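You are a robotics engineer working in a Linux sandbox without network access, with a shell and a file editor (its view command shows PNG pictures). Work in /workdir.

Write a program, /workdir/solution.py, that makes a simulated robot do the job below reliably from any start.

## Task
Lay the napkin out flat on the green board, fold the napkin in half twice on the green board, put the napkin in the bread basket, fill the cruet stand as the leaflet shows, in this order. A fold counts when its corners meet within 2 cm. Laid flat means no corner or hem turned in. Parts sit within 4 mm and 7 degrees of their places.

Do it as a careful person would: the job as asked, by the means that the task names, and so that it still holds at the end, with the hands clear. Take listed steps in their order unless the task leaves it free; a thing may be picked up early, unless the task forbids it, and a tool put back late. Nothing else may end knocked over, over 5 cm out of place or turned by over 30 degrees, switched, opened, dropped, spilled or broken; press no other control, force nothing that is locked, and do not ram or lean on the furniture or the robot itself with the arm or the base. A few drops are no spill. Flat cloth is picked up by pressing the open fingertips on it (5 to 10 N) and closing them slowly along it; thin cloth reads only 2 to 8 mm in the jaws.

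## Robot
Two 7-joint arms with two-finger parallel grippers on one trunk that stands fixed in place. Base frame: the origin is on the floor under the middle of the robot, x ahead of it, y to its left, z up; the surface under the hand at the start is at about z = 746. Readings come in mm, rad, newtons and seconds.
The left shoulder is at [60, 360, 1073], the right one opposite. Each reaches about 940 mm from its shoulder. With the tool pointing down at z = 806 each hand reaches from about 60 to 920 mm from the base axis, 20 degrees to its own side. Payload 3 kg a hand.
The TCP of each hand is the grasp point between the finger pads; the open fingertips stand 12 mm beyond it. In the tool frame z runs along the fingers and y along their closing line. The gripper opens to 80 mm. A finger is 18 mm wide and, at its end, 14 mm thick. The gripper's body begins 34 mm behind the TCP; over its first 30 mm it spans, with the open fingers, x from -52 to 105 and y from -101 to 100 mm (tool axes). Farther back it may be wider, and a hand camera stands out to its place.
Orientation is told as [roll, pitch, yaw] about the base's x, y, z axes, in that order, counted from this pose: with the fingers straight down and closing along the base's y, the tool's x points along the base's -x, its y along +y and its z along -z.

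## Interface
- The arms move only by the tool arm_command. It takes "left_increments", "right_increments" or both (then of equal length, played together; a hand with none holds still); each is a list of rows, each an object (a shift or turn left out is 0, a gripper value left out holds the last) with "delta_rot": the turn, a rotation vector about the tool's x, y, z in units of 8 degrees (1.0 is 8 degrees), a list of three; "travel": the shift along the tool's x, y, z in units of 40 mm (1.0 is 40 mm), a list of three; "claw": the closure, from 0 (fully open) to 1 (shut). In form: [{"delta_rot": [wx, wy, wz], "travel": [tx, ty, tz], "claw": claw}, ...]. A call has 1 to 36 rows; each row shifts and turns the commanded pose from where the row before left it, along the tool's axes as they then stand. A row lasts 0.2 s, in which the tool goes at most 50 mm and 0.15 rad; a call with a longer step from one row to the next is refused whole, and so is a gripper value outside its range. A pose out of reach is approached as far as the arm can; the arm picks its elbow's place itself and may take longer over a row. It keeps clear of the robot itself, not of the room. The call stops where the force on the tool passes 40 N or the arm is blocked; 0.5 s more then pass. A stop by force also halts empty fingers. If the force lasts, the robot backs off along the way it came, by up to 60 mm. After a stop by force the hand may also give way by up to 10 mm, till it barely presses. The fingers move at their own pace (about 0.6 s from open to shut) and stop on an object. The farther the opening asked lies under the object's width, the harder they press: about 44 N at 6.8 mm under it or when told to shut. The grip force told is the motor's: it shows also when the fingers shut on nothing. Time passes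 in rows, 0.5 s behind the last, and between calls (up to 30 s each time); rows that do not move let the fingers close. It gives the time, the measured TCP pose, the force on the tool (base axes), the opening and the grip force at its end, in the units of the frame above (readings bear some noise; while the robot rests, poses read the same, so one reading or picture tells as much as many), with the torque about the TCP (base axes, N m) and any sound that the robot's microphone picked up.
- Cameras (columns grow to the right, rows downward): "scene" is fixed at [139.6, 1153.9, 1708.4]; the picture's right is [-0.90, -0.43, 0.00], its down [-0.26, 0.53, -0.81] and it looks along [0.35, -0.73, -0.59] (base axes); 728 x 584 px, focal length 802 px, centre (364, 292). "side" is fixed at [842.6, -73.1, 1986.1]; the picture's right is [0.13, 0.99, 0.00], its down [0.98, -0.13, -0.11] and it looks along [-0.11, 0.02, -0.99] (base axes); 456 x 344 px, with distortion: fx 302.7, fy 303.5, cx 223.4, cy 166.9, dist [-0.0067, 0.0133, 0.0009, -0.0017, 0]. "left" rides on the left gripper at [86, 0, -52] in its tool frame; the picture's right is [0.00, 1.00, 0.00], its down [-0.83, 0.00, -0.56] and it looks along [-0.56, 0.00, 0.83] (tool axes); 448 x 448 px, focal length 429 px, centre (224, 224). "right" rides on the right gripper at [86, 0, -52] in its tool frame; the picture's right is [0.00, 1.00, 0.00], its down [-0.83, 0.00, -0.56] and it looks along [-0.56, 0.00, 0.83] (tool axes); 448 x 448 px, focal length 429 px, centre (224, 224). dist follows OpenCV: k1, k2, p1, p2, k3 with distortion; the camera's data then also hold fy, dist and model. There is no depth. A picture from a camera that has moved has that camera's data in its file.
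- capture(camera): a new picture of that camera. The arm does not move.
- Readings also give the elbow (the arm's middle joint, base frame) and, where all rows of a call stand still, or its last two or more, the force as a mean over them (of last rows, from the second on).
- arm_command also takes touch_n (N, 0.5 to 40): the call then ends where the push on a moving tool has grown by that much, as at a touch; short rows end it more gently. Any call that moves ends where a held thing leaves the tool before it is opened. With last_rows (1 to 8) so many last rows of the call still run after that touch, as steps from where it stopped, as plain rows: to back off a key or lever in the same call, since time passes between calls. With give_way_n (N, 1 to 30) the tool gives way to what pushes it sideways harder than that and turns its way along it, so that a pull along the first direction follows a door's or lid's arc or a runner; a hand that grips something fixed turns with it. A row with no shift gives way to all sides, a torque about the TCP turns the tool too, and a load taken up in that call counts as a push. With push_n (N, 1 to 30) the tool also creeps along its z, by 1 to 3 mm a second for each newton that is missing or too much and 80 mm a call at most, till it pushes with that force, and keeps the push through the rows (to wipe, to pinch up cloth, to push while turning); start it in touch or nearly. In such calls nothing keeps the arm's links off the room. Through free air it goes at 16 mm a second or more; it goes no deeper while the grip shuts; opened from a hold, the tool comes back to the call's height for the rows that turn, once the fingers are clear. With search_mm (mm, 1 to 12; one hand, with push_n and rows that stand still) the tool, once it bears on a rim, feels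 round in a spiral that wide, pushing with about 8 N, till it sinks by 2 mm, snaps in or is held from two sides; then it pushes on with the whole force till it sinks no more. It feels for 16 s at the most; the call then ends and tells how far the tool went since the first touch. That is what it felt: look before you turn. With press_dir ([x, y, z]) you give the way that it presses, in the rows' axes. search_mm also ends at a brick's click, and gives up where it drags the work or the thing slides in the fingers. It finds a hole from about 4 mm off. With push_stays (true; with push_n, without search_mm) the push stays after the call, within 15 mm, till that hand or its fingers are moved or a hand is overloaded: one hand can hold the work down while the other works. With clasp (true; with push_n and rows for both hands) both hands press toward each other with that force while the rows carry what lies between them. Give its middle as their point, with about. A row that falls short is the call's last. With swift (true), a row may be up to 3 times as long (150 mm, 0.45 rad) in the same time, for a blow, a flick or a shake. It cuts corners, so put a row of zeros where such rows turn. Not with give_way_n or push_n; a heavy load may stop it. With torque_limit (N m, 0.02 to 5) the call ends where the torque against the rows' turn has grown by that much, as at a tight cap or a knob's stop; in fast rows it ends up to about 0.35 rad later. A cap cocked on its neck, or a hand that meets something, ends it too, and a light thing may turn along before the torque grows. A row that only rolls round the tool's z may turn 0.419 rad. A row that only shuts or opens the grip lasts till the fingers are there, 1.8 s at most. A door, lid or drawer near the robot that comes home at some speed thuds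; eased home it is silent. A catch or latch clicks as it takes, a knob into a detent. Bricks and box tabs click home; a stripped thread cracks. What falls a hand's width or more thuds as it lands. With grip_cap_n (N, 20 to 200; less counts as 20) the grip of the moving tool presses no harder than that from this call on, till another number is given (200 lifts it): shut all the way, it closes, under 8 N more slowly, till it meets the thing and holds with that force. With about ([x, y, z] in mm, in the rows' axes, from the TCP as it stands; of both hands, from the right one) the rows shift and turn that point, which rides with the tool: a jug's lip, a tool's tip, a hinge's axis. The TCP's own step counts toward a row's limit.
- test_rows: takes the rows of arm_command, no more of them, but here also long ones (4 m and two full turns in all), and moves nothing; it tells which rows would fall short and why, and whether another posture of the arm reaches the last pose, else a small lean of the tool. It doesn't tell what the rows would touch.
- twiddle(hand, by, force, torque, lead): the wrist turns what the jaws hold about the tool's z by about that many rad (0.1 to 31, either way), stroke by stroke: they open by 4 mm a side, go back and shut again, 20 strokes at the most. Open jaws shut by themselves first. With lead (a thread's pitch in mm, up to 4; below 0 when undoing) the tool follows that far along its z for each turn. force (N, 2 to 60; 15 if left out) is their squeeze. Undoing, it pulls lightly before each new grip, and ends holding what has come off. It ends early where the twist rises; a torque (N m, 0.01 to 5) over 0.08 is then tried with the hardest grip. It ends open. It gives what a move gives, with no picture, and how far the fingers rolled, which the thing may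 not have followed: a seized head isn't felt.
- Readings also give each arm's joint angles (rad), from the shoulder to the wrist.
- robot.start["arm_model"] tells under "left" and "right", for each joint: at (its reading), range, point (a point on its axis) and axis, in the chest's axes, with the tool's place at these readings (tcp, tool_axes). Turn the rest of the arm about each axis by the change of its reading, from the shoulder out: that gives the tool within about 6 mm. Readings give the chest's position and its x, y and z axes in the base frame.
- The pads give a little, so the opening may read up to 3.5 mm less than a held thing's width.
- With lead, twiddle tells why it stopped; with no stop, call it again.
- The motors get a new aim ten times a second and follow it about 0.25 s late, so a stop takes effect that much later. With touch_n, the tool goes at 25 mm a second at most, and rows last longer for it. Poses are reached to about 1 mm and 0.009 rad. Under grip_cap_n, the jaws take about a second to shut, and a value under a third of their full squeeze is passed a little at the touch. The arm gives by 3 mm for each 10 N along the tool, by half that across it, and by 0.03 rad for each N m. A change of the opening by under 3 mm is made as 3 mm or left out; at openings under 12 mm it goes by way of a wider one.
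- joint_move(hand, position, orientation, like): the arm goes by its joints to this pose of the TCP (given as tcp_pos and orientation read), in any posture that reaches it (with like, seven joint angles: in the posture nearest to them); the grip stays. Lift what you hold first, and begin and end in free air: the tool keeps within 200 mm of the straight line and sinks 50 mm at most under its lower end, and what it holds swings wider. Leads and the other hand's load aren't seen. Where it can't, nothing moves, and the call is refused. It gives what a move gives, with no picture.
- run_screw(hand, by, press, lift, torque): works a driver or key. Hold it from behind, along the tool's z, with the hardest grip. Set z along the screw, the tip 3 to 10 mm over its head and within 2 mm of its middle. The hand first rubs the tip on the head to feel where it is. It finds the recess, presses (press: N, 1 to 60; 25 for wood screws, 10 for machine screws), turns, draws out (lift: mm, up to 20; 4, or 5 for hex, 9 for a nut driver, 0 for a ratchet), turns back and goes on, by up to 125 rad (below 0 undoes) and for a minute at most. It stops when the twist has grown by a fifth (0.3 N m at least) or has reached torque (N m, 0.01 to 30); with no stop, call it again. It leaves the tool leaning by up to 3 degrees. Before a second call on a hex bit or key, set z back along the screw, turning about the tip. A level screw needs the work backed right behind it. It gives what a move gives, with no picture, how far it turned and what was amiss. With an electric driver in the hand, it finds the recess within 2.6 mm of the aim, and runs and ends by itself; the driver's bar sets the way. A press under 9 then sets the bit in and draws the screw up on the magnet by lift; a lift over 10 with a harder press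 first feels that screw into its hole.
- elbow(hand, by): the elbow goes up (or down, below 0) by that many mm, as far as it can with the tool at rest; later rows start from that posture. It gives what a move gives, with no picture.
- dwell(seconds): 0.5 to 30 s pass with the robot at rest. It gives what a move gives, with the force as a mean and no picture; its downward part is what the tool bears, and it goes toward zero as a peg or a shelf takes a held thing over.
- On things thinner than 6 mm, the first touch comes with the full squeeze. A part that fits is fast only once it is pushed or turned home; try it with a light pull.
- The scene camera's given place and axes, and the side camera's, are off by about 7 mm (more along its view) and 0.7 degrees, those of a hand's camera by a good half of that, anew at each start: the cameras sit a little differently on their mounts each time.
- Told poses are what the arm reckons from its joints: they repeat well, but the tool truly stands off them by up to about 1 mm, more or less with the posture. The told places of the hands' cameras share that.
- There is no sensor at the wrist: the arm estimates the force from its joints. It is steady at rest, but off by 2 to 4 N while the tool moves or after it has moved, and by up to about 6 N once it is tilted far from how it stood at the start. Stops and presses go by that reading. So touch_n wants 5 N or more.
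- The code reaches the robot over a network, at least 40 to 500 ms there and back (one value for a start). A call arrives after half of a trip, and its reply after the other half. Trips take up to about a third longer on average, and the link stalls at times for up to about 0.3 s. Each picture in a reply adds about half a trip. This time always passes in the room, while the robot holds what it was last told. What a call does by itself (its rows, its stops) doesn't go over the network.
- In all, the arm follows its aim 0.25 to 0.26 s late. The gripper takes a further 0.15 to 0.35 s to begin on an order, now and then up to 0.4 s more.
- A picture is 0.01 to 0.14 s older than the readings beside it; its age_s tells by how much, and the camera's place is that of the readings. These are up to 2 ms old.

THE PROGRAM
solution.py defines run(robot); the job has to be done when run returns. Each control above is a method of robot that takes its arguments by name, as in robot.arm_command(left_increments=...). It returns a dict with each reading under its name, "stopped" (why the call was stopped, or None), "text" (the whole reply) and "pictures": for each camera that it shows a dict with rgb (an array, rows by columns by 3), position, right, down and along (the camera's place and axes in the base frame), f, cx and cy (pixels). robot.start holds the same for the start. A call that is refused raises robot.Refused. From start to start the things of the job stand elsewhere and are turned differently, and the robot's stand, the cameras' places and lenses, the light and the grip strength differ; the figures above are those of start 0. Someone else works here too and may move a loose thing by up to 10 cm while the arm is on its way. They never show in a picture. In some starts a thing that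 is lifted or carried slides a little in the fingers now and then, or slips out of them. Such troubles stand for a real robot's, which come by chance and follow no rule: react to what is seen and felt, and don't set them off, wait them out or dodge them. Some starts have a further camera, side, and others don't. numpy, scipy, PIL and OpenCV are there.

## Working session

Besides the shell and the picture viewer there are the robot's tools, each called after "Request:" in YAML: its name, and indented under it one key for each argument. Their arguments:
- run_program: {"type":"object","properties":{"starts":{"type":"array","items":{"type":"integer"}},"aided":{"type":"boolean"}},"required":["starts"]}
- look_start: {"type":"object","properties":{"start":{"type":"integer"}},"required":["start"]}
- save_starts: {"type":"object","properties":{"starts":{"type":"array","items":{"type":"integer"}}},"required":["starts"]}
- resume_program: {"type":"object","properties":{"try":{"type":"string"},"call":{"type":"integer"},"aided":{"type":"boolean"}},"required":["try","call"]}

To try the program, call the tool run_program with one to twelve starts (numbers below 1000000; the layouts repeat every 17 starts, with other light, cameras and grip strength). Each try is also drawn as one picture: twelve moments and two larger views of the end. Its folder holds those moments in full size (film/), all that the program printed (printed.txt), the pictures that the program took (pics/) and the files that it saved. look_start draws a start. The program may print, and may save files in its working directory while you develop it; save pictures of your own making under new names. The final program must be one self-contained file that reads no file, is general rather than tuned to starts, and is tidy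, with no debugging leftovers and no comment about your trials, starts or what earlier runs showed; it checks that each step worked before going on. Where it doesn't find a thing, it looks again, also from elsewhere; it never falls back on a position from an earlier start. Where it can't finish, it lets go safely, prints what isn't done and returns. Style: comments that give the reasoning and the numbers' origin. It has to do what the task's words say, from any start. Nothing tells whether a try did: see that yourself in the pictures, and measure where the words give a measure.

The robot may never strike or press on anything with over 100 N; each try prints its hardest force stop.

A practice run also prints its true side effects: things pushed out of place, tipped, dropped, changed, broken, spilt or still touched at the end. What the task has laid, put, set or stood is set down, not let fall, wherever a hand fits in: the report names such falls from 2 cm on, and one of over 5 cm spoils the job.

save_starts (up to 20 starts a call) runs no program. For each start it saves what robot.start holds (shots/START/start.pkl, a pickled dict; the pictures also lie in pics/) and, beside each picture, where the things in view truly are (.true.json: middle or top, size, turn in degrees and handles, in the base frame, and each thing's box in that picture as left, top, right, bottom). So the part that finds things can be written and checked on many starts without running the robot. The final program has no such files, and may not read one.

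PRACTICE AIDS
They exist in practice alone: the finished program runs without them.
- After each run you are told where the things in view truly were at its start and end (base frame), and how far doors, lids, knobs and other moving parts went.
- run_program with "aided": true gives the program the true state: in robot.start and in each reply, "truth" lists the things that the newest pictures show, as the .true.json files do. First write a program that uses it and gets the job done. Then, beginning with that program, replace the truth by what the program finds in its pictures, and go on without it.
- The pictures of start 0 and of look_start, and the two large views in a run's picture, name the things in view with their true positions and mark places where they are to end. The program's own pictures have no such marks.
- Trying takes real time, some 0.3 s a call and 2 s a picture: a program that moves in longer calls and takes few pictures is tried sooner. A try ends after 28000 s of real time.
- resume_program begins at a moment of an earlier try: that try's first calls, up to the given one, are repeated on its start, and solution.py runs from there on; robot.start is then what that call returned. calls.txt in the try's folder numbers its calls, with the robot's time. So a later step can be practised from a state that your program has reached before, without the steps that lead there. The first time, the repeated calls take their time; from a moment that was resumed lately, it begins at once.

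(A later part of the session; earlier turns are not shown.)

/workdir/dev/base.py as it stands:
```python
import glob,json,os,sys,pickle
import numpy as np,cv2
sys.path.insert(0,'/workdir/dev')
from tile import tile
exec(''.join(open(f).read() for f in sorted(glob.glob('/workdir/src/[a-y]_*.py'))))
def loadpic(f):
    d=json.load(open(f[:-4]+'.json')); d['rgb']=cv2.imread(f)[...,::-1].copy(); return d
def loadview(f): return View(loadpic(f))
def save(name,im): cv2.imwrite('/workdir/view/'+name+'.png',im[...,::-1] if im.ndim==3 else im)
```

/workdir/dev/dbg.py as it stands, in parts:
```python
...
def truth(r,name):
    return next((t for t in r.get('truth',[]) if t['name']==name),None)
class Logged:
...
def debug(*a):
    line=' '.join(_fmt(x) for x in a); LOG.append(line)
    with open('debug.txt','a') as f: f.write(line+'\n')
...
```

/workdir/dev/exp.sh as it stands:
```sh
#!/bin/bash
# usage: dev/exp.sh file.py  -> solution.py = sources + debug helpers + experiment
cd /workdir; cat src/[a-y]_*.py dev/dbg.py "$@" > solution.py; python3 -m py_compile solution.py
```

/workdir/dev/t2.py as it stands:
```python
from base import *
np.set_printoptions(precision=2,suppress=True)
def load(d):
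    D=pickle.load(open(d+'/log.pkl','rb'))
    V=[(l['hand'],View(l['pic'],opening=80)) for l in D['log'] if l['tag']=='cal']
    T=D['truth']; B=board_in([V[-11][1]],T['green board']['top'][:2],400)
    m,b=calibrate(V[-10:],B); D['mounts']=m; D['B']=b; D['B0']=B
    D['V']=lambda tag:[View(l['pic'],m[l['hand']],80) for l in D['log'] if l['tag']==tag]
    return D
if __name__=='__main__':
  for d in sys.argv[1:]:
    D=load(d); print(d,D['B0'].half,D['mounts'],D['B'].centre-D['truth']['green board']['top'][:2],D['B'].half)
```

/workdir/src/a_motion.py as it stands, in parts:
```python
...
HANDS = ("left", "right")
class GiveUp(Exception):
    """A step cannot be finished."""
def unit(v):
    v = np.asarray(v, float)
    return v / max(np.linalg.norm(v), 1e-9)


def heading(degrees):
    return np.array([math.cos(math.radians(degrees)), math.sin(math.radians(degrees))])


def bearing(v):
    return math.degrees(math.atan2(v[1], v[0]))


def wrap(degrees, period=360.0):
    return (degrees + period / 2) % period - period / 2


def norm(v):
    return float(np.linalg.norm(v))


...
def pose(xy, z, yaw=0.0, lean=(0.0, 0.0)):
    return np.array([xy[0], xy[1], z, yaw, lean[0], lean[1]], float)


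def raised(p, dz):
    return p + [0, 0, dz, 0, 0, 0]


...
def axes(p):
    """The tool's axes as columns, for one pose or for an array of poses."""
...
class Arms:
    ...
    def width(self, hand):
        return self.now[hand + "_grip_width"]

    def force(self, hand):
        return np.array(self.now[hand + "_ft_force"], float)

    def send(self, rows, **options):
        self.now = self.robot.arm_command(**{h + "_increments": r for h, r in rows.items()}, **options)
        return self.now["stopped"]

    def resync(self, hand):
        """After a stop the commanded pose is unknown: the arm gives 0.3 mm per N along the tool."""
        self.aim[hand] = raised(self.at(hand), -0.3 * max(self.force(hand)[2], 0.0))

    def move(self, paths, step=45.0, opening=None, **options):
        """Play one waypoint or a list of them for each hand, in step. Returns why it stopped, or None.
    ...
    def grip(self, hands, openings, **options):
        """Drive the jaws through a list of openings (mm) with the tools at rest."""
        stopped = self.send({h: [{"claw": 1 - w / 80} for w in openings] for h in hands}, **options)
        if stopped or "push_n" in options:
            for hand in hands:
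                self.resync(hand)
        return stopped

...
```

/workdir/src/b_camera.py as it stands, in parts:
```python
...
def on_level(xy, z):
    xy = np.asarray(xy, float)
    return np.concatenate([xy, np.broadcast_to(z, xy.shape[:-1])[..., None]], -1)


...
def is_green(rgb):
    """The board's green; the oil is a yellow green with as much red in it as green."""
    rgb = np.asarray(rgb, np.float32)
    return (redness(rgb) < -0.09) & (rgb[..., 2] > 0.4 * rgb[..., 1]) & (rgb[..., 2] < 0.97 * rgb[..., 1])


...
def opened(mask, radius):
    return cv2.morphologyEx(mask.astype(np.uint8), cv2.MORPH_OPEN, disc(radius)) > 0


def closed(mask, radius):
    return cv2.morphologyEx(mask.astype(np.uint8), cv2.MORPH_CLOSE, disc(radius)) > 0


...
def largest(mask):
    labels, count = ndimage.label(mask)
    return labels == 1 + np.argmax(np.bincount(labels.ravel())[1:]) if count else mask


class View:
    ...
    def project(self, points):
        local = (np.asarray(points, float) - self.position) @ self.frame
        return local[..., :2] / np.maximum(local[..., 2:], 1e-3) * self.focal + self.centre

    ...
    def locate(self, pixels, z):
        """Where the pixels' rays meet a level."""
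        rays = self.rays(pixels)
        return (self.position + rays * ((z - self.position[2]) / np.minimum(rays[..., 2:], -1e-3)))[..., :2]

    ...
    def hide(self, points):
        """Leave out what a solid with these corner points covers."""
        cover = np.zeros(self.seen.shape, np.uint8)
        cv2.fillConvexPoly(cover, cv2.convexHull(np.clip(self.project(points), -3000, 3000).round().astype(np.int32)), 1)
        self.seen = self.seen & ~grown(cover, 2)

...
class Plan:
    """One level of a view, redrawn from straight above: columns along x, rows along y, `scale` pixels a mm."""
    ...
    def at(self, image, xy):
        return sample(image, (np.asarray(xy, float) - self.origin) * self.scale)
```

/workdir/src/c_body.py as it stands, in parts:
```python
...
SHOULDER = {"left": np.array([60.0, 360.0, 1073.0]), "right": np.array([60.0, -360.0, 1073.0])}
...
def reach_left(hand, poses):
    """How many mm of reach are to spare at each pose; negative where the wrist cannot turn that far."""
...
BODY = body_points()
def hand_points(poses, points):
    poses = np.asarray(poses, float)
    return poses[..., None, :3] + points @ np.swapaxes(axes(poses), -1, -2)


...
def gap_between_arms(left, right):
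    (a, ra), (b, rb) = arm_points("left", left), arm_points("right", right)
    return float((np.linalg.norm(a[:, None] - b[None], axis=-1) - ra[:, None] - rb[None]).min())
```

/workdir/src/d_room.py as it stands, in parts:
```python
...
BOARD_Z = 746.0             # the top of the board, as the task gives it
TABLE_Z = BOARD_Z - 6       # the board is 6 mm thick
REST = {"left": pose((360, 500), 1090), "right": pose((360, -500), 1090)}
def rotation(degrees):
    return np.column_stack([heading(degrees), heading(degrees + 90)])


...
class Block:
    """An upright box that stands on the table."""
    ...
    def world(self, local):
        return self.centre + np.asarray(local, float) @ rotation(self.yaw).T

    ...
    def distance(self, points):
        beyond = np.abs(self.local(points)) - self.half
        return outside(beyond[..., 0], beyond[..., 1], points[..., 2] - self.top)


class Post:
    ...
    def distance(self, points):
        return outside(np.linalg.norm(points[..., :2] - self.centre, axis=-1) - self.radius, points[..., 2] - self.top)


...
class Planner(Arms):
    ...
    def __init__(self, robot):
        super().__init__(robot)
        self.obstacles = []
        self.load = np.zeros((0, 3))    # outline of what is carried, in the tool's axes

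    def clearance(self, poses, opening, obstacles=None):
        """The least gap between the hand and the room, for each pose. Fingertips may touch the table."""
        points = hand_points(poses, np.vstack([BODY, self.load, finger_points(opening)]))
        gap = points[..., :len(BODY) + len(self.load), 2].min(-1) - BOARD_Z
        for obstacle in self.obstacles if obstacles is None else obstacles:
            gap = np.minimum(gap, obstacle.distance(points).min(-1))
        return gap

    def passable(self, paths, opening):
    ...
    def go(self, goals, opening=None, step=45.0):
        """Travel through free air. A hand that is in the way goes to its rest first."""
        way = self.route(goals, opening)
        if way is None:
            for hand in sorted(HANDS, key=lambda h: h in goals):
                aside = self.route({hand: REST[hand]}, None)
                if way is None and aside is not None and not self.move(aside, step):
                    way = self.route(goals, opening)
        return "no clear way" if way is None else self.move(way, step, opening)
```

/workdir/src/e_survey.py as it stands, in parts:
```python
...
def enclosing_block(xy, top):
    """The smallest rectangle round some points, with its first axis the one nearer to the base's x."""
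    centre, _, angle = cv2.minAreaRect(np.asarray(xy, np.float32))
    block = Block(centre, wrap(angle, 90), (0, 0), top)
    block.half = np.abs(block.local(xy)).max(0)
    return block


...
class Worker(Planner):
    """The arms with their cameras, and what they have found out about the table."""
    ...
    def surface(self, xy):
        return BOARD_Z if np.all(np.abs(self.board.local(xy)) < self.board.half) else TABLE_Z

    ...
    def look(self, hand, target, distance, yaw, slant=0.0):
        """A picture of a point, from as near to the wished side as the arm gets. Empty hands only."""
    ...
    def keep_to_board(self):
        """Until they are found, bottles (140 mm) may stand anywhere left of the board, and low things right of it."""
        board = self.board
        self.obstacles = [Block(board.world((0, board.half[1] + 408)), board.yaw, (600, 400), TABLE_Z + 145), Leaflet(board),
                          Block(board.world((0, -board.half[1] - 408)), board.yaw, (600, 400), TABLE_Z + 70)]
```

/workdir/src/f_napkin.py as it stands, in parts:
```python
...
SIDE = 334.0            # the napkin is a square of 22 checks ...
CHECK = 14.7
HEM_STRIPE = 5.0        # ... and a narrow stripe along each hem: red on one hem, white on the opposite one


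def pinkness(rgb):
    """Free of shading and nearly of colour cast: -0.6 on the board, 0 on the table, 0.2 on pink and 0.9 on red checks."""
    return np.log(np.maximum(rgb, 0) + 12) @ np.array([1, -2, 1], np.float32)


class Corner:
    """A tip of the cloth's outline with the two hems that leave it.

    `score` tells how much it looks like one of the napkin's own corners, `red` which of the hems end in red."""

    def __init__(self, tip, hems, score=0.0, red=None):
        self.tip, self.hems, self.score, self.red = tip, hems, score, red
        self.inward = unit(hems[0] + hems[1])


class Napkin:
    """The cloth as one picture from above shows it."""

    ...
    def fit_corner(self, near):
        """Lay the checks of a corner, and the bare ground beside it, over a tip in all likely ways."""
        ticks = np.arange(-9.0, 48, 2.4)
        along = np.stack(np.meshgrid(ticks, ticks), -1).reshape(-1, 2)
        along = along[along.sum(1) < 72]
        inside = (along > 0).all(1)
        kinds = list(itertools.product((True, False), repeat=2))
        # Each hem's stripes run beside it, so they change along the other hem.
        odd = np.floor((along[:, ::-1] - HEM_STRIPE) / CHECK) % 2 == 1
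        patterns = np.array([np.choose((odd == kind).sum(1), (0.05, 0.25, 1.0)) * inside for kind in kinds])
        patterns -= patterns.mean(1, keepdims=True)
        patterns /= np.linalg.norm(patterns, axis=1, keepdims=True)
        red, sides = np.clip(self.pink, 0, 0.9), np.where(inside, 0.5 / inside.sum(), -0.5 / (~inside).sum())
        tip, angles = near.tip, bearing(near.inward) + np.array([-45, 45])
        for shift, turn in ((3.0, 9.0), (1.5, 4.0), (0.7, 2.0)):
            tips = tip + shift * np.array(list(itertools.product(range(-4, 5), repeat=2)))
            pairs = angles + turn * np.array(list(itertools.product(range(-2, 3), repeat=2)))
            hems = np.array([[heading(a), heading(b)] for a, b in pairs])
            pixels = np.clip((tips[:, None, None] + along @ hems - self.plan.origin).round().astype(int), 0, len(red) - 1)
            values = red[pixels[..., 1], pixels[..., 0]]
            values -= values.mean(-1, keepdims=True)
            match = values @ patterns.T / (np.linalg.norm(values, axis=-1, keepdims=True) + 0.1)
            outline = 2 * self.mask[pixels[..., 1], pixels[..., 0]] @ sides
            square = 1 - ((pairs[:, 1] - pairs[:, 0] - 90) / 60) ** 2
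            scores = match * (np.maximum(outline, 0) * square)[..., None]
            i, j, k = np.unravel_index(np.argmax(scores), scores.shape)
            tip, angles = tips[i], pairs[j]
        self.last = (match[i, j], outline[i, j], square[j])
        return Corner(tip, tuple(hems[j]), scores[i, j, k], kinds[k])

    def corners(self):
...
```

View /workdir/view/a.png

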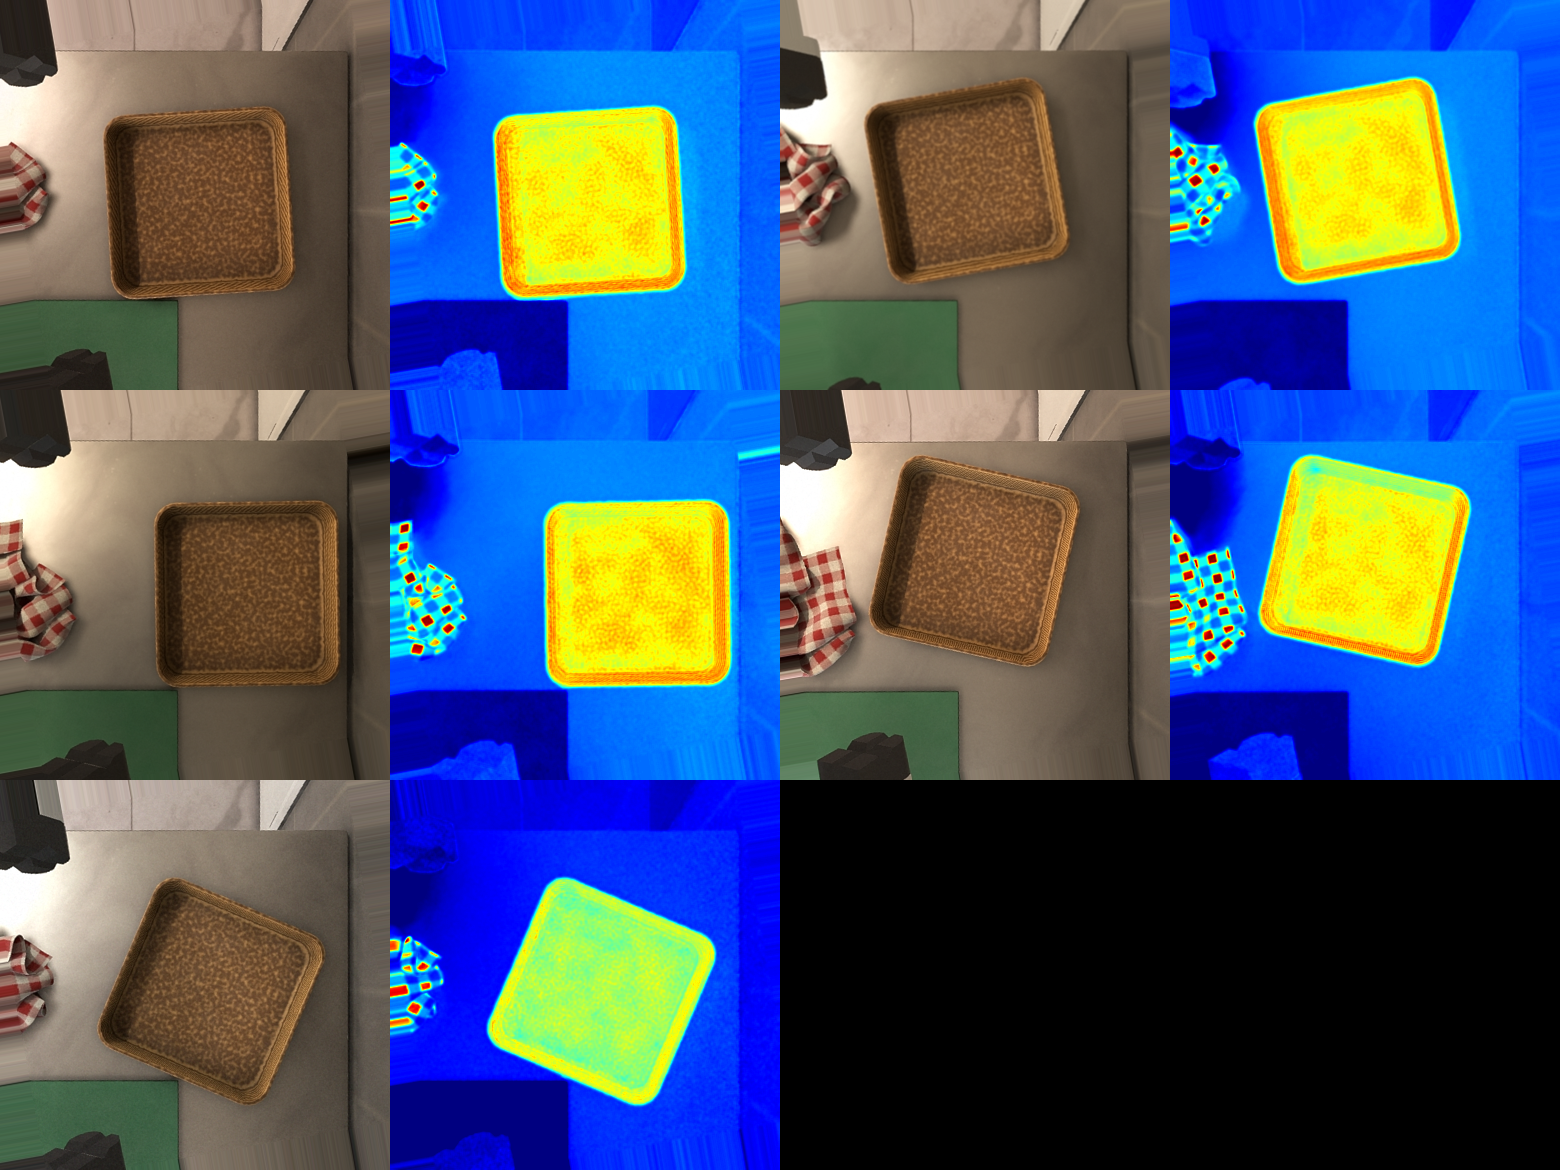

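```bash
cd /workdir && python3 - <<'E'
import re
p='src/f_napkin.py'; s=open(p).read()
s=s.replace("""        self.last = (match[i, j], outline[i, j], square[j])
        return Corner(tip, tuple(hems[j]), scores[i, j, k], kinds[k])
""","""        if scores[i, j, k] < TRUE_CORNER or self.gap_to_outline(tip) > 9:
            return Corner(near.tip, near.hems, min(scores[i, j, k], TRUE_CORNER - 0.02))
        return Corner(tip, tuple(hems[j]), scores[i, j, k], sum(kinds[k]))

    def gap_to_outline(self, points):
        return np.linalg.norm(np.asarray(points)[..., None, :] - self.outline, axis=-1).min(-1)

    def hem_joins(self, a, b):
        \"\"\"Whether the outline runs straight from one corner to the other, for about the length of a hem.\"\"\"
        return (0.8 * SIDE < norm(a.tip - b.tip) < 1.05 * SIDE and
                self.gap_to_outline(np.linspace(a.tip, b.tip, 12)).max() < 22)
""")
s=s.replace("""HEM_STRIPE = 5.0 ""","""HEM_STRIPE = 5.0 """).replace("""

def pinkness""","""TRUE_CORNER = 0.6       # corners of the napkin score 0.65 to 0.9, the ends of folds mostly under 0.55


def pinkness""",1).replace("opposite one\nTRUE","opposite one\nTRUE")
s=s.replace("`red` which of the hems end in red.","`red` how many of its hems end in red.")
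s=s.replace("""        self.inward = unit(hems[0] + hems[1])
""","""        self.inward = unit(hems[0] + hems[1])

    def neighbour_of(self, other):
        return self.red is not None and other.red is not None and abs(self.red - other.red) == 1
""")
s+='''

def find_basket(view):
    """The bread basket, 245 mm square and 40 mm high, is much browner than the table. None if it is not in full view."""
    plan = Plan(view, view.locate(view.centre, TABLE_Z), 300, TABLE_Z + 38)
    smooth = cv2.blur(plan.rgb, (3, 3))
    logs = np.log(np.maximum(smooth, 0) + 12)
    brown = logs[..., 0] - logs[..., 2]
    table = np.percentile(brown[plan.seen & ~is_green(smooth)], 35)
    mask = (brown > table + 0.25) & (pinkness(smooth) < 0.1) & plan.seen
    mask = largest(opened(ndimage.binary_fill_holes(closed(opened(mask, 2), 3)), 8))
    if mask.sum() < 200 ** 2:
        return None
    basket = enclosing_block(plan.xy[mask], TABLE_Z + 42)
    return basket if np.abs(basket.half - 122).max() < 12 else None
'''
open(p,'w').write(s)
p='src/d_room.py'; s=open(p).read()
s=s.replace("""        self.load = np.zeros((0, 3))    # outline of what is carried, in the tool's axes
""","""        self.load = np.zeros((0, 3))    # outline of what is carried, in the tool's axes
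        self.held = {}                  # the pinches of the hands that hold the cloth
""")
s=s.replace("""A hand that is in the way goes to its rest first.""","""An empty hand that is in the way goes to its rest first.""")
s=s.replace("""            for hand in sorted(HANDS, key=lambda h: h in goals):""","""            for hand in sorted(set(HANDS) - set(self.held), key=lambda h: (h in goals, h)):""")
open(p,'w').write(s)
E
cat > src/g_handle.py <<'E'


# ----------------------------------------------------------------------------- laying the napkin flat

PINCH_OPENING = 44.0    # a shorter span of flat cloth does not buckle: the fingers just slide over it
PINCH_OVERLAP = 7.0     # the outer fingertip (14 mm thick) stands half on the cloth
FINGERTIP = 13.5        # the TCP's height when the fingertips rest on one layer
OUTWARD = {"left": 1, "right": -1}


def other_hand(hand):
    return HANDS[hand == "left"]


def backed(p, distance):
    """The pose drawn back along its own fingers."""
    return p - np.r_[axes(p)[:, 2] * distance, 0, 0, 0]


def reaching(hand, p):
    """The pose, leaning away from the shoulder as far as it takes to get there."""
    p = p.copy()
    for _ in range(14):
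        if -99 < reach_left(hand, p) < 15:
            p[4:] += 4 * unit(p[:2] - SHOULDER[hand][:2])
    return p


class Pinch:
    """Where and how a hand takes a corner: `inward` points from the outer finger to the inner one."""

    def __init__(self, corner, p, inward, cost):
        self.corner, self.pose, self.inward, self.cost = corner, p, inward, cost

    def yaw_for(self, diagonal, turn=0.0):
        """The yaw that points the corner's diagonal along a bearing, once the cloth as a whole has turned."""
        return self.pose[3] + turn + wrap(diagonal - bearing(self.corner.inward) - turn)


class Cloth:
    """Seeing, taking and letting go of the napkin."""

    def __init__(self, worker):
        self.worker, self.board = worker, worker.board
        self.basket = None
        self.place = self.board.world((-80, -350))      # where to look for the napkin first

    def locate_basket(self):
        worker, board = self.worker, self.board
        worker.keep_to_board()
        for local in ((250, -360), (150, -360), (250, -260), (250, -450), (0, -360), (100, 0)):
            with contextlib.suppress(GiveUp):
                if basket := find_basket(worker.look("right", on_level(board.world(local), TABLE_Z + 20), 500, 170)):
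                    self.basket = worker.obstacles[-1] = basket
                    debug("basket", basket.centre, basket.yaw, basket.half)
                    return
        raise GiveUp("the bread basket is not to be seen")

    def see(self):
        """The napkin from above, by a free hand. It is searched for if it is not where it was left."""
        worker = self.worker
        hand = "left" if "right" in worker.held else "right"
        if not worker.held:
            worker.go({"left": REST["left"]})
        for spot in [self.place, *self.board.world([(0, 0), (-80, -350), (200, -360), (-200, -100), (200, 0)])]:
            for _ in range(3):
                try:
                    view = worker.look(hand, on_level(spot, BOARD_Z), 520, -180 * OUTWARD[hand])
                except GiveUp:
                    break
                for holder in worker.held:
                    view.hide(hand_points(worker.at(holder), BODY[BODY[:, 2] > -125]))
                napkin = Napkin(view, self.board)
                snap(napkin)
                if not napkin.area:
                    break
                self.place = (napkin.outline.min(0) + napkin.outline.max(0)) / 2
                if worker.held or not napkin.cut_off or norm(self.place - spot) < 20:
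                    return napkin
                spot = self.place
        raise GiveUp("the napkin is not to be seen")

    def feasible(self, hand, poses, opening):
        good = reach_left(hand, poses) > 10
        if good.any():
            good[good] = self.worker.clearance(poses[good], opening) > 6
        return good

    def pinches(self, hand, corner):
        """All ways to pinch a corner, the best first: upright and along its diagonal."""
        found = []
        for slant in (0, 15, -15, 30, -30, 45, -45):
            inward = heading(bearing(corner.inward) + slant)
            edge = corner.tip + heading(bearing(inward) - 90) * 20 * slant / 45
            xy = edge + inward * (PINCH_OVERLAP + PINCH_OPENING / 2)
            for half_turns, lean in itertools.product((-2, -1, 0, 1), (0, 8, -8, 16, -16, 24, -24, 32, -32)):
                yaw = wrap(bearing(inward) - 90, 180) + 180 * half_turns
                p = pose(xy, self.worker.surface(xy) + FINGERTIP, yaw, heading(yaw) * lean)
                found.append(Pinch(corner, p, inward, 0.5 * abs(slant) + 1.5 * abs(lean)))
        good = self.feasible(hand, np.array([f.pose for f in found]), PINCH_OPENING)
        return sorted(itertools.compress(found, good), key=lambda f: f.cost)

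    def nearest_pose(self, hand, xy, z, yaw, opening=PINCH_OPENING):
        """The cost and the pose at a point that comes nearest to upright with the wanted yaw."""
        leans = [(0, 0)] + [heading(a) * k for k in (11, 22, 33) for a in range(0, 360, 45)]
        for turns in ((0, 12, -12, 25, -25), (40, -40, 60, -60), (90, -90, 130, -130, 180, -180)):
            found = [(0.5 * abs(turn) + norm(lean), pose(xy, z, yaw + turn, lean)) for turn in turns for lean in leans]
            good = self.feasible(hand, np.array([p for _, p in found]), opening)
            if good.any():
                return min(itertools.compress(found, good), key=lambda f: f[0])
        return math.inf, None

    def holding(self, hand):
        """One layer reads 1.5 mm in the jaws, empty jaws read nothing."""
        return 0.5 < self.worker.width(hand) < 25

    def take(self, pinches):
        """Press the fingertips on and close them. The tools follow, so that the inner fingers stay put."""
        worker = self.worker
        if stopped := (worker.go({h: backed(p.pose, 60) for h, p in pinches.items()}, PINCH_OPENING) or
                       worker.move({h: backed(p.pose, 4) for h, p in pinches.items()}, step=15)):
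            debug("take stopped", stopped)
            worker.move({h: backed(worker.aim[h], 50) for h in pinches}, step=20)
            return
        worker.grip(pinches, [PINCH_OPENING] * 9, push_n=10, give_way_n=1, grip_cap_n=20)
        rows = {}
        for hand, pinch in pinches.items():
            follow = (axes(pinch.pose).T @ np.r_[pinch.inward, 0] * PINCH_OPENING / 2 / 10 / 40).tolist()
            closing = [{"claw": 1 - w / 80, "travel": follow} for w in np.linspace(PINCH_OPENING, 0, 11)[1:]]
            rows[hand] = closing + [{"claw": 1.0}] * 2
        worker.send(rows, push_n=9)
        for hand in pinches:
            worker.resync(hand)
        worker.held.update(pinches)
        debug("take", {h: (p.corner.tip, p.corner.score, p.pose, worker.width(h)) for h, p in pinches.items()})
        self.play([{h: raised(worker.aim[h], 35) for h in worker.held}], 15)

    def play(self, stations, step=30.0, **options):
        """Move the holding hands through a list of poses. False if one was stopped or has lost the cloth."""
        worker = self.worker
        stopped = worker.move({h: [station[h] for station in stations] for h in stations[0]}, step, **options)
        lost = [hand for hand in worker.held if not self.holding(hand)]
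        for hand in lost:
            del worker.held[hand]
        if stopped or lost:
            debug("play", stopped, lost, {h: worker.at(h) for h in stations[0]})
        return not stopped and not lost

    def release(self, hands):
        """Set the fingertips down and open them so that the outer finger strokes the corner out again."""
        worker, rows = self.worker, {}
        worker.move({h: np.r_[worker.aim[h][:2], worker.surface(worker.aim[h][:2]) + FINGERTIP + 4, worker.aim[h][3:]] for h in hands}, 15)
        for hand in hands:
            pinch = worker.held.pop(hand)
            inward = rotation(worker.aim[hand][3] - pinch.pose[3]) @ pinch.inward
            follow = (axes(worker.aim[hand]).T @ np.r_[-inward, 0] * PINCH_OPENING / 2 / 8 / 40).tolist()
            opening = [{"claw": 1 - w / 80, "travel": follow} for w in np.linspace(0, PINCH_OPENING, 9)[1:]]
            rows[hand] = [{"claw": 1.0}] * 3 + opening + [{}] * 2
        worker.send(rows, push_n=4)
        for hand in hands:
            worker.resync(hand)
        worker.move({h: backed(worker.aim[h], 60) for h in hands}, 20)
E
cat > src/h_spread.py <<'E'


class Spreader(Cloth):
    """Hung from two neighbouring corners and dragged down over the board, the napkin lies flat.

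    Hung from one point, its lowest tip is a corner. Hung from two opposite corners, it shows the others."""

    def trail(self, hand):
        """Let the cloth hang from one hand, draw it out across the board and keep hold of it."""
        worker, side, length = self.worker, OUTWARD[hand], math.sqrt(2) * SIDE - 25
        end = self.board.world((-100, 120 if hand == "left" else -390))
        yaw = worker.held[hand].yaw_for(self.board.yaw - 90 * side, worker.aim[hand][3] - worker.held[hand].pose[3])
        _, last = self.nearest_pose(hand, end, BOARD_Z + 30, yaw)
        if last is None:
            return self.release([hand])
        worker.go({other_hand(hand): REST[other_hand(hand)]})
        back = heading(self.board.yaw - 90 * side)
        stations = [reaching(hand, pose(self.place, BOARD_Z + length - 100, (worker.aim[hand][3] + last[3]) / 2))]
        stations += [reaching(hand, pose(end + back * far, BOARD_Z + high, last[3]))
                     for far, high in ((500, length + 25), (460, length - 30), (330, length - 130), (170, 160), (50, 50))]
        self.place = end + back * 250
        debug("trail", hand, last, worker.passable({hand: stations + [last]}, 0))
        if not self.play([{hand: p} for p in stations + [last]]) and hand in worker.held:
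            self.release([hand])

    def ends(self, pinches, places, span, cloth_side):
        """Cost and poses at the end of a drag that leaves the cloth beyond the hands (1) or before them (-1)."""
        turn = wrap(self.board.yaw + 90 - bearing(places["left"] - places["right"]))
        cost, poses = 0.0, {}
        for hand, pinch in pinches.items():
            side, grown_by = OUTWARD[hand], places.get(hand + " turned", 0.0)
            diagonal = self.board.yaw - side * (90 if span > SIDE else 90 - 45 * cloth_side)
            xy = self.board.world((-140 * cloth_side, side * span / 2 - max(20, span / 2 - 130)))
            more, poses[hand] = self.nearest_pose(hand, xy, BOARD_Z + FINGERTIP + 5, pinch.yaw_for(diagonal, turn + grown_by))
            cost += more
        return cost if cost < math.inf and gap_between_arms(poses["left"], poses["right"]) > 5 else math.inf, poses

    def natural_side(self, pinches):
        """The side on which the cloth must lie if the corners are to stay face up."""
        line = unit(pinches["left"].corner.tip - pinches["right"].corner.tip)
        lies = sum(p.corner.inward @ (line[1], -line[0]) for p in pinches.values())
        return -1 if lies < -0.9 and not self.worker.held else 1

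    def plan_pair(self, corners):
        """The cost and the best pinches for two corners, given by hand. A hand that holds one keeps it."""
        worker = self.worker
        options = {h: [worker.held[h]] if h in worker.held else self.pinches(h, corners[h])[:10] for h in HANDS}
        places = {h: worker.aim[h][:2] if h in worker.held else corners[h].tip for h in HANDS}
        if abs(wrap(bearing(places["left"] - places["right"]) - 90)) > 115:
            return math.inf, None
        best, tried = (math.inf, None), 0
        for pair in sorted(itertools.product(options["left"], options["right"]), key=lambda pair: pair[0].cost + pair[1].cost):
            pinches = dict(zip(HANDS, pair))
            if tried < 8 and gap_between_arms(*[worker.aim[h] if h in worker.held else pinches[h].pose for h in HANDS]) > 10:
                tried += 1
                side = self.natural_side(pinches)
                cost = pair[0].cost + pair[1].cost + self.ends(pinches, places, 262, side)[0] + 15 * (side < 0)
                best = min(best, (cost, pinches), key=lambda b: b[0])
        return best

    def swing(self, goal):
        """Stations that bring both hands to their goals without changing the distance between them."""
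        start = self.worker.aim
        span, line = norm(start["left"][:2] - start["right"][:2]), bearing(start["left"] - start["right"])
        turn = wrap(bearing(goal["left"] - goal["right"]) - line)
        stations = []
        for part in np.linspace(0, 1, 7)[1:]:
            station = {h: start[h] + (goal[h] - start[h]) * part for h in HANDS}
            middle = (station["left"][:2] + station["right"][:2]) / 2
            for hand, p in station.items():
                p[:2] = middle + OUTWARD[hand] * span / 2 * heading(line + turn * part)
                p[2] = start[hand][2] + (goal[hand][2] - start[hand][2]) * math.sqrt(part)
            stations.append({h: reaching(h, p) for h, p in station.items()})
        return stations

    def spread(self, cloth_side):
        """Lift the cloth in both hands, feel how far apart they can go and drag it down. Returns that distance."""
        worker, board = self.worker, self.board
        across, ahead = heading(board.yaw + 90), heading(board.yaw) * cloth_side
        pinches = dict(worker.held)
        places = {h: worker.aim[h][:2] for h in HANDS}
        places.update({h + " turned": worker.aim[h][3] - pinches[h].pose[3] for h in HANDS})
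        span = norm(places["left"] - places["right"])
        cost, last = self.ends(pinches, places, max(span, 262), cloth_side)
        if cost == math.inf:
            return None
        hang = {h: pose(board.world((0, OUTWARD[h] * span / 2 - 30)), BOARD_Z + 330, last[h][3]) for h in HANDS}
        stations = self.swing(hang)
        debug("swing", worker.passable({h: [s[h] for s in stations] for h in HANDS}, 0), last)
        if not self.play(stations):
            return None
        wide = {h: worker.aim[h] + np.r_[across * OUTWARD[h] * (460 - span) / 2, 0, 0, 0, 0] for h in HANDS}
        self.play([wide], 2.5, touch_n=5)
        span = norm(worker.at("left")[:2] - worker.at("right")[:2]) - 35
        debug("span", span + 35, [worker.force(h) for h in HANDS], [worker.width(h) for h in HANDS])
        cost, last = self.ends(pinches, places, span, cloth_side)
        if len(worker.held) < 2 or cost == math.inf:
            return None
        stations = [{h: worker.aim[h] - np.r_[across * OUTWARD[h] * 17, 0, 0, 0, 0] for h in HANDS}]
        for far, high in ((315, 325), (280, 285), (90, 85), (30, 16)):
            stations.append({h: reaching(h, raised(np.r_[p[:2] + ahead * far, p[2:4], p[4:] * (far < 100)], high)) for h, p in last.items()})
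        self.place = (last["left"][:2] + last["right"][:2]) / 2 + ahead * (90 if span > SIDE else 135)
        debug("lay", worker.passable({h: [s[h] for s in stations + [last]] for h in HANDS}, 0), last)
        return span if self.play(stations + [last], 25) else None

    def choose(self, napkin, corners):
        """What to take next: two corners that are likely to be neighbours, or else the best single one."""
        worker = self.worker
        if worker.held:
            (holder, pinch), = worker.held.items()
            hand = other_hand(holder)

            def worth(corner):
                far = norm(corner.tip - worker.aim[holder][:2])
                fits = corner.neighbour_of(pinch.corner) if pinch.corner.red is not None else corner.red is not None
                return 500 * corner.score + 200 if fits and 200 < far < SIDE else far
            for corner in sorted(corners, key=worth, reverse=True):
                _, pinches = self.plan_pair({hand: corner})
                if pinches:
                    return {hand: pinches[hand]}
            return None
        pairs = []
        for a, b in itertools.permutations(corners, 2):
            joined = napkin.hem_joins(a, b) and max(a.score, b.score) > TRUE_CORNER
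            if joined or a.neighbour_of(b) and norm(a.tip - b.tip) < 1.05 * SIDE:
                cost, pinches = self.plan_pair({"left": a, "right": b})
                pairs.append((cost - 250 * (a.score + b.score) - 40 * joined, pinches))
        cost, pinches = min(pairs, key=lambda pair: pair[0], default=(0, None))
        if pinches:
            return pinches
        singles = []
        for corner, hand in itertools.product(corners, HANDS):
            for pinch in self.pinches(hand, corner)[:4]:
                yaw = pinch.yaw_for(-90 * OUTWARD[hand])
                cost = pinch.cost + abs(yaw + 45 * OUTWARD[hand]) / 5 - 300 * corner.score + 60 * (hand == "left")
                singles.append((cost, {hand: pinch}))
        return min(singles, key=lambda single: single[0], default=(0, None))[1]

    def lay_flat(self):
        worker = self.worker
        for _ in range(8):
            napkin = self.see()
            corners = napkin.corners()
            snap(napkin, corners)
            debug("t", worker.now["time"], "area", napkin.area / SIDE ** 2, list(worker.held), [(c.score, c.red) for c in corners[:4]])
            if not worker.held and napkin.area > 0.96 * SIDE ** 2:
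                return
            first = list(worker.held)
            pinches = self.choose(napkin, corners)
            if pinches is None:
                self.release(first)
                continue
            side = self.natural_side(pinches) if len(pinches) == 2 else 1
            self.take(pinches)
            if len(worker.held) == 2:
                span = self.spread(side)
                if len(worker.held) == 2:
                    self.release(first if first and span and span > SIDE else HANDS)
                    continue
            for hand in list(worker.held):
                self.trail(hand)
        raise GiveUp("the napkin does not lie flat")
E
cat >> dev/dbg.py <<'E'
SNAP=[0]; ROBOT=[]
def snap(N,C=None):
    im=np.clip(N.plan.rgb*1.1,0,255).astype(np.uint8).copy(); o=N.plan.origin; I=lambda p:tuple(np.round(p-o).astype(int).tolist())
    if C is None: SNAP[0]+=1
    m=(360,360)
    if N.area:
        cv2.polylines(im,[(N.outline-o).round().astype(np.int32)],True,(0,255,255),1)
        m=np.clip(((N.outline.min(0)+N.outline.max(0))/2-o).astype(int),240,480)
    for c in C or []:
        if c.red is not None:
            for h in c.hems: cv2.line(im,I(c.tip),I(c.tip+h*35),((255,255,255),(255,160,0),(255,0,255))[c.red],2)
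        cv2.putText(im,'%d'%(c.score*100),I(c.tip-c.inward*22+(-10,5)),0,.6,(255,255,0) if c.red is not None else (90,140,255),2)
    t=ROBOT and truth(ROBOT[0].last,'napkin')
    if t:
        for k in t['own_corners']: cv2.circle(im,I(N.plan.view.locate(N.plan.view.project(k),747)),5,(0,60,255),2)
        if C is None: debug('  snap',SNAP[0],'open' if t['lies_open'] else '-',np.array(t['own_corners']),t['top_z'])
    cv2.imwrite('n%02d.png'%SNAP[0],im[m[1]-240:m[1]+240,m[0]-240:m[0]+240,::-1])
E
cat > dev/m1.py <<'E'
def run(robot):
    robot=Logged(robot,0); ROBOT.append(robot); A=Worker(robot)
    t=truth(robot.start,'green board'); A.board=Block((t.get('top') or t['centre'])[:2],0,(205,210),746)
    A.obstacles=[Block((700,0),0,(450,900),900)]; A.go({'left':REST['left']})
    C=Spreader(A); C.locate_basket()
    try: C.lay_flat()
    except GiveUp as e: debug('GIVEUP',e)
E
dev/exp.sh dev/m1.py; cat > dev/n3.py <<'E'
from t2 import *
for d in ['058_start25','059_start19','059_start21','059_start30','059_start33']:
    D=load('/workdir/runs/'+d); b=find_basket(D['V']('basket')[0]); T=D['truth']['bread basket']; print(b.centre-T['top'][:2],wrap(b.yaw-T['yaw'],90),b.half)
E
python3 dev/n3.py
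```

```text
[ 0.41 -1.15] -0.17983245849609375 [123.06 123.17]
[-1.27  0.42] 0.26055145263671875 [123.19 123.4 ]
[ 0.47 -2.81] 0.215179443359375 [123.24 123.55]
[1.39 0.69] -0.4170379638671875 [123.01 122.77]
[0.15 0.12] 0.05130195617675781 [123.3  123.54]
```

Request:
run_program:
  starts: [0,8]
  aided: true

```text
start 0: the program ran to its end; ended at 303 s after 97 calls; force stops 0; side effects: napkin is still touched; picture: runs/065_start0/film.png
truly, at the start (base frame, mm): napkin middle [586.0, -309.0, 758.0], its own corners [[638.0, -295.0, 740.0], [674.0, -344.0, 762.0], [602.0, -392.0, 778.0], [512.0, -215.0, 741.0]], 29% lying open; green board top [645.0, 40.0, 746.0], turned 90.0 degrees; bread basket top [860.0, -352.0, 745.0], turned -89.0 degrees; cruet stand middle [739.0, 482.0, 796.0], turned -112.0 degrees; oil cruet middle [476.0, 279.0, 810.0], turned -132.0 degrees; chilli oil bottle middle [731.0, 284.0, 789.0], turned -150.0 degrees; vinegar cruet middle [606.0, 373.0, 810.0], turned -104.0 degrees; salt shaker middle [603.0, 552.0, 773.0], turned 129.0 degrees; toothpick holder middle [612.0, 479.0, 771.0], turned -154.0 degrees; pepper shaker middle [548.0, 302.0, 773.0], turned 99.0 degrees; cruet stand leaflet middle [965.0, 375.0, 873.0], turned -84.0 degrees
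truly, at the end (base frame, mm): napkin middle [563.0, -190.0, 757.0], its own corners [[639.0, -82.0, 749.0], [581.0, -343.0, 756.0], [428.0, -158.0, 772.0], [618.0, -90.0, 747.0]], 41% lying open; green board top [645.0, 40.0, 746.0], turned 90.0 degrees; bread basket top [860.0, -352.0, 745.0], turned -89.0 degrees; cruet stand middle [739.0, 482.0, 796.0], turned -112.0 degrees; oil cruet middle [476.0, 279.0, 810.0], turned -132.0 degrees; chilli oil bottle middle [731.0, 284.0, 789.0], turned -150.0 degrees; vinegar cruet middle [606.0, 373.0, 810.0], turned -104.0 degrees; salt shaker middle [603.0, 552.0, 773.0], turned 129.0 degrees; toothpick holder middle [612.0, 479.0, 771.0], turned -154.0 degrees; pepper shaker middle [548.0, 302.0, 773.0], turned 99.0 degrees; bread basket middle [860.0, -352.0, 760.0], turned -89.0 degrees

start 8: the program ran to its end; ended at 315 s after 108 calls; force stops 0; side effects: none; picture: runs/065_start8/film.png
truly, at the start (base frame, mm): napkin middle [607.0, -441.0, 756.0], its own corners [[656.0, -415.0, 741.0], [699.0, -469.0, 749.0], [631.0, -557.0, 741.0], [491.0, -367.0, 743.0]], 32% lying open; green board top [695.0, -60.0, 746.0], turned 90.0 degrees; bread basket top [930.0, -409.0, 745.0], turned -93.0 degrees; cruet stand middle [802.0, 292.0, 796.0], turned -20.0 degrees; oil cruet middle [637.0, 192.0, 810.0], turned 117.0 degrees; chilli oil bottle middle [563.0, 221.0, 789.0], turned 71.0 degrees; vinegar cruet middle [582.0, 325.0, 810.0], turned -96.0 degrees; salt shaker middle [634.0, 258.0, 773.0], turned -62.0 degrees; toothpick holder middle [822.0, 442.0, 771.0], turned -64.0 degrees; pepper shaker middle [703.0, 167.0, 773.0], turned -72.0 degrees; cruet stand leaflet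 middle [1032.0, 272.0, 873.0], turned -94.0 degrees
truly, at the end (base frame, mm): napkin middle [720.0, -100.0, 749.0], its own corners [[868.0, 57.0, 750.0], [843.0, -249.0, 747.0], [600.0, -263.0, 747.0], [561.0, 45.0, 757.0]], 85% lying open; green board top [695.0, -60.0, 746.0], turned 90.0 degrees; bread basket top [930.0, -409.0, 745.0], turned -93.0 degrees; cruet stand middle [802.0, 292.0, 796.0], turned -20.0 degrees; oil cruet middle [637.0, 192.0, 810.0], turned 117.0 degrees; chilli oil bottle middle [563.0, 221.0, 789.0], turned 71.0 degrees; vinegar cruet middle [582.0, 325.0, 810.0], turned -96.0 degrees; salt shaker middle [634.0, 258.0, 773.0], turned -62.0 degrees; toothpick holder middle [822.0, 442.0, 771.0], turned -64.0 degrees; pepper shaker middle [703.0, 167.0, 773.0], turned -72.0 degrees; bread basket middle [930.0, -409.0, 760.0], turned -93.0 degrees; cruet stand leaflet middle [1032.0, 272.0, 873.0], turned -94.0 degrees
```

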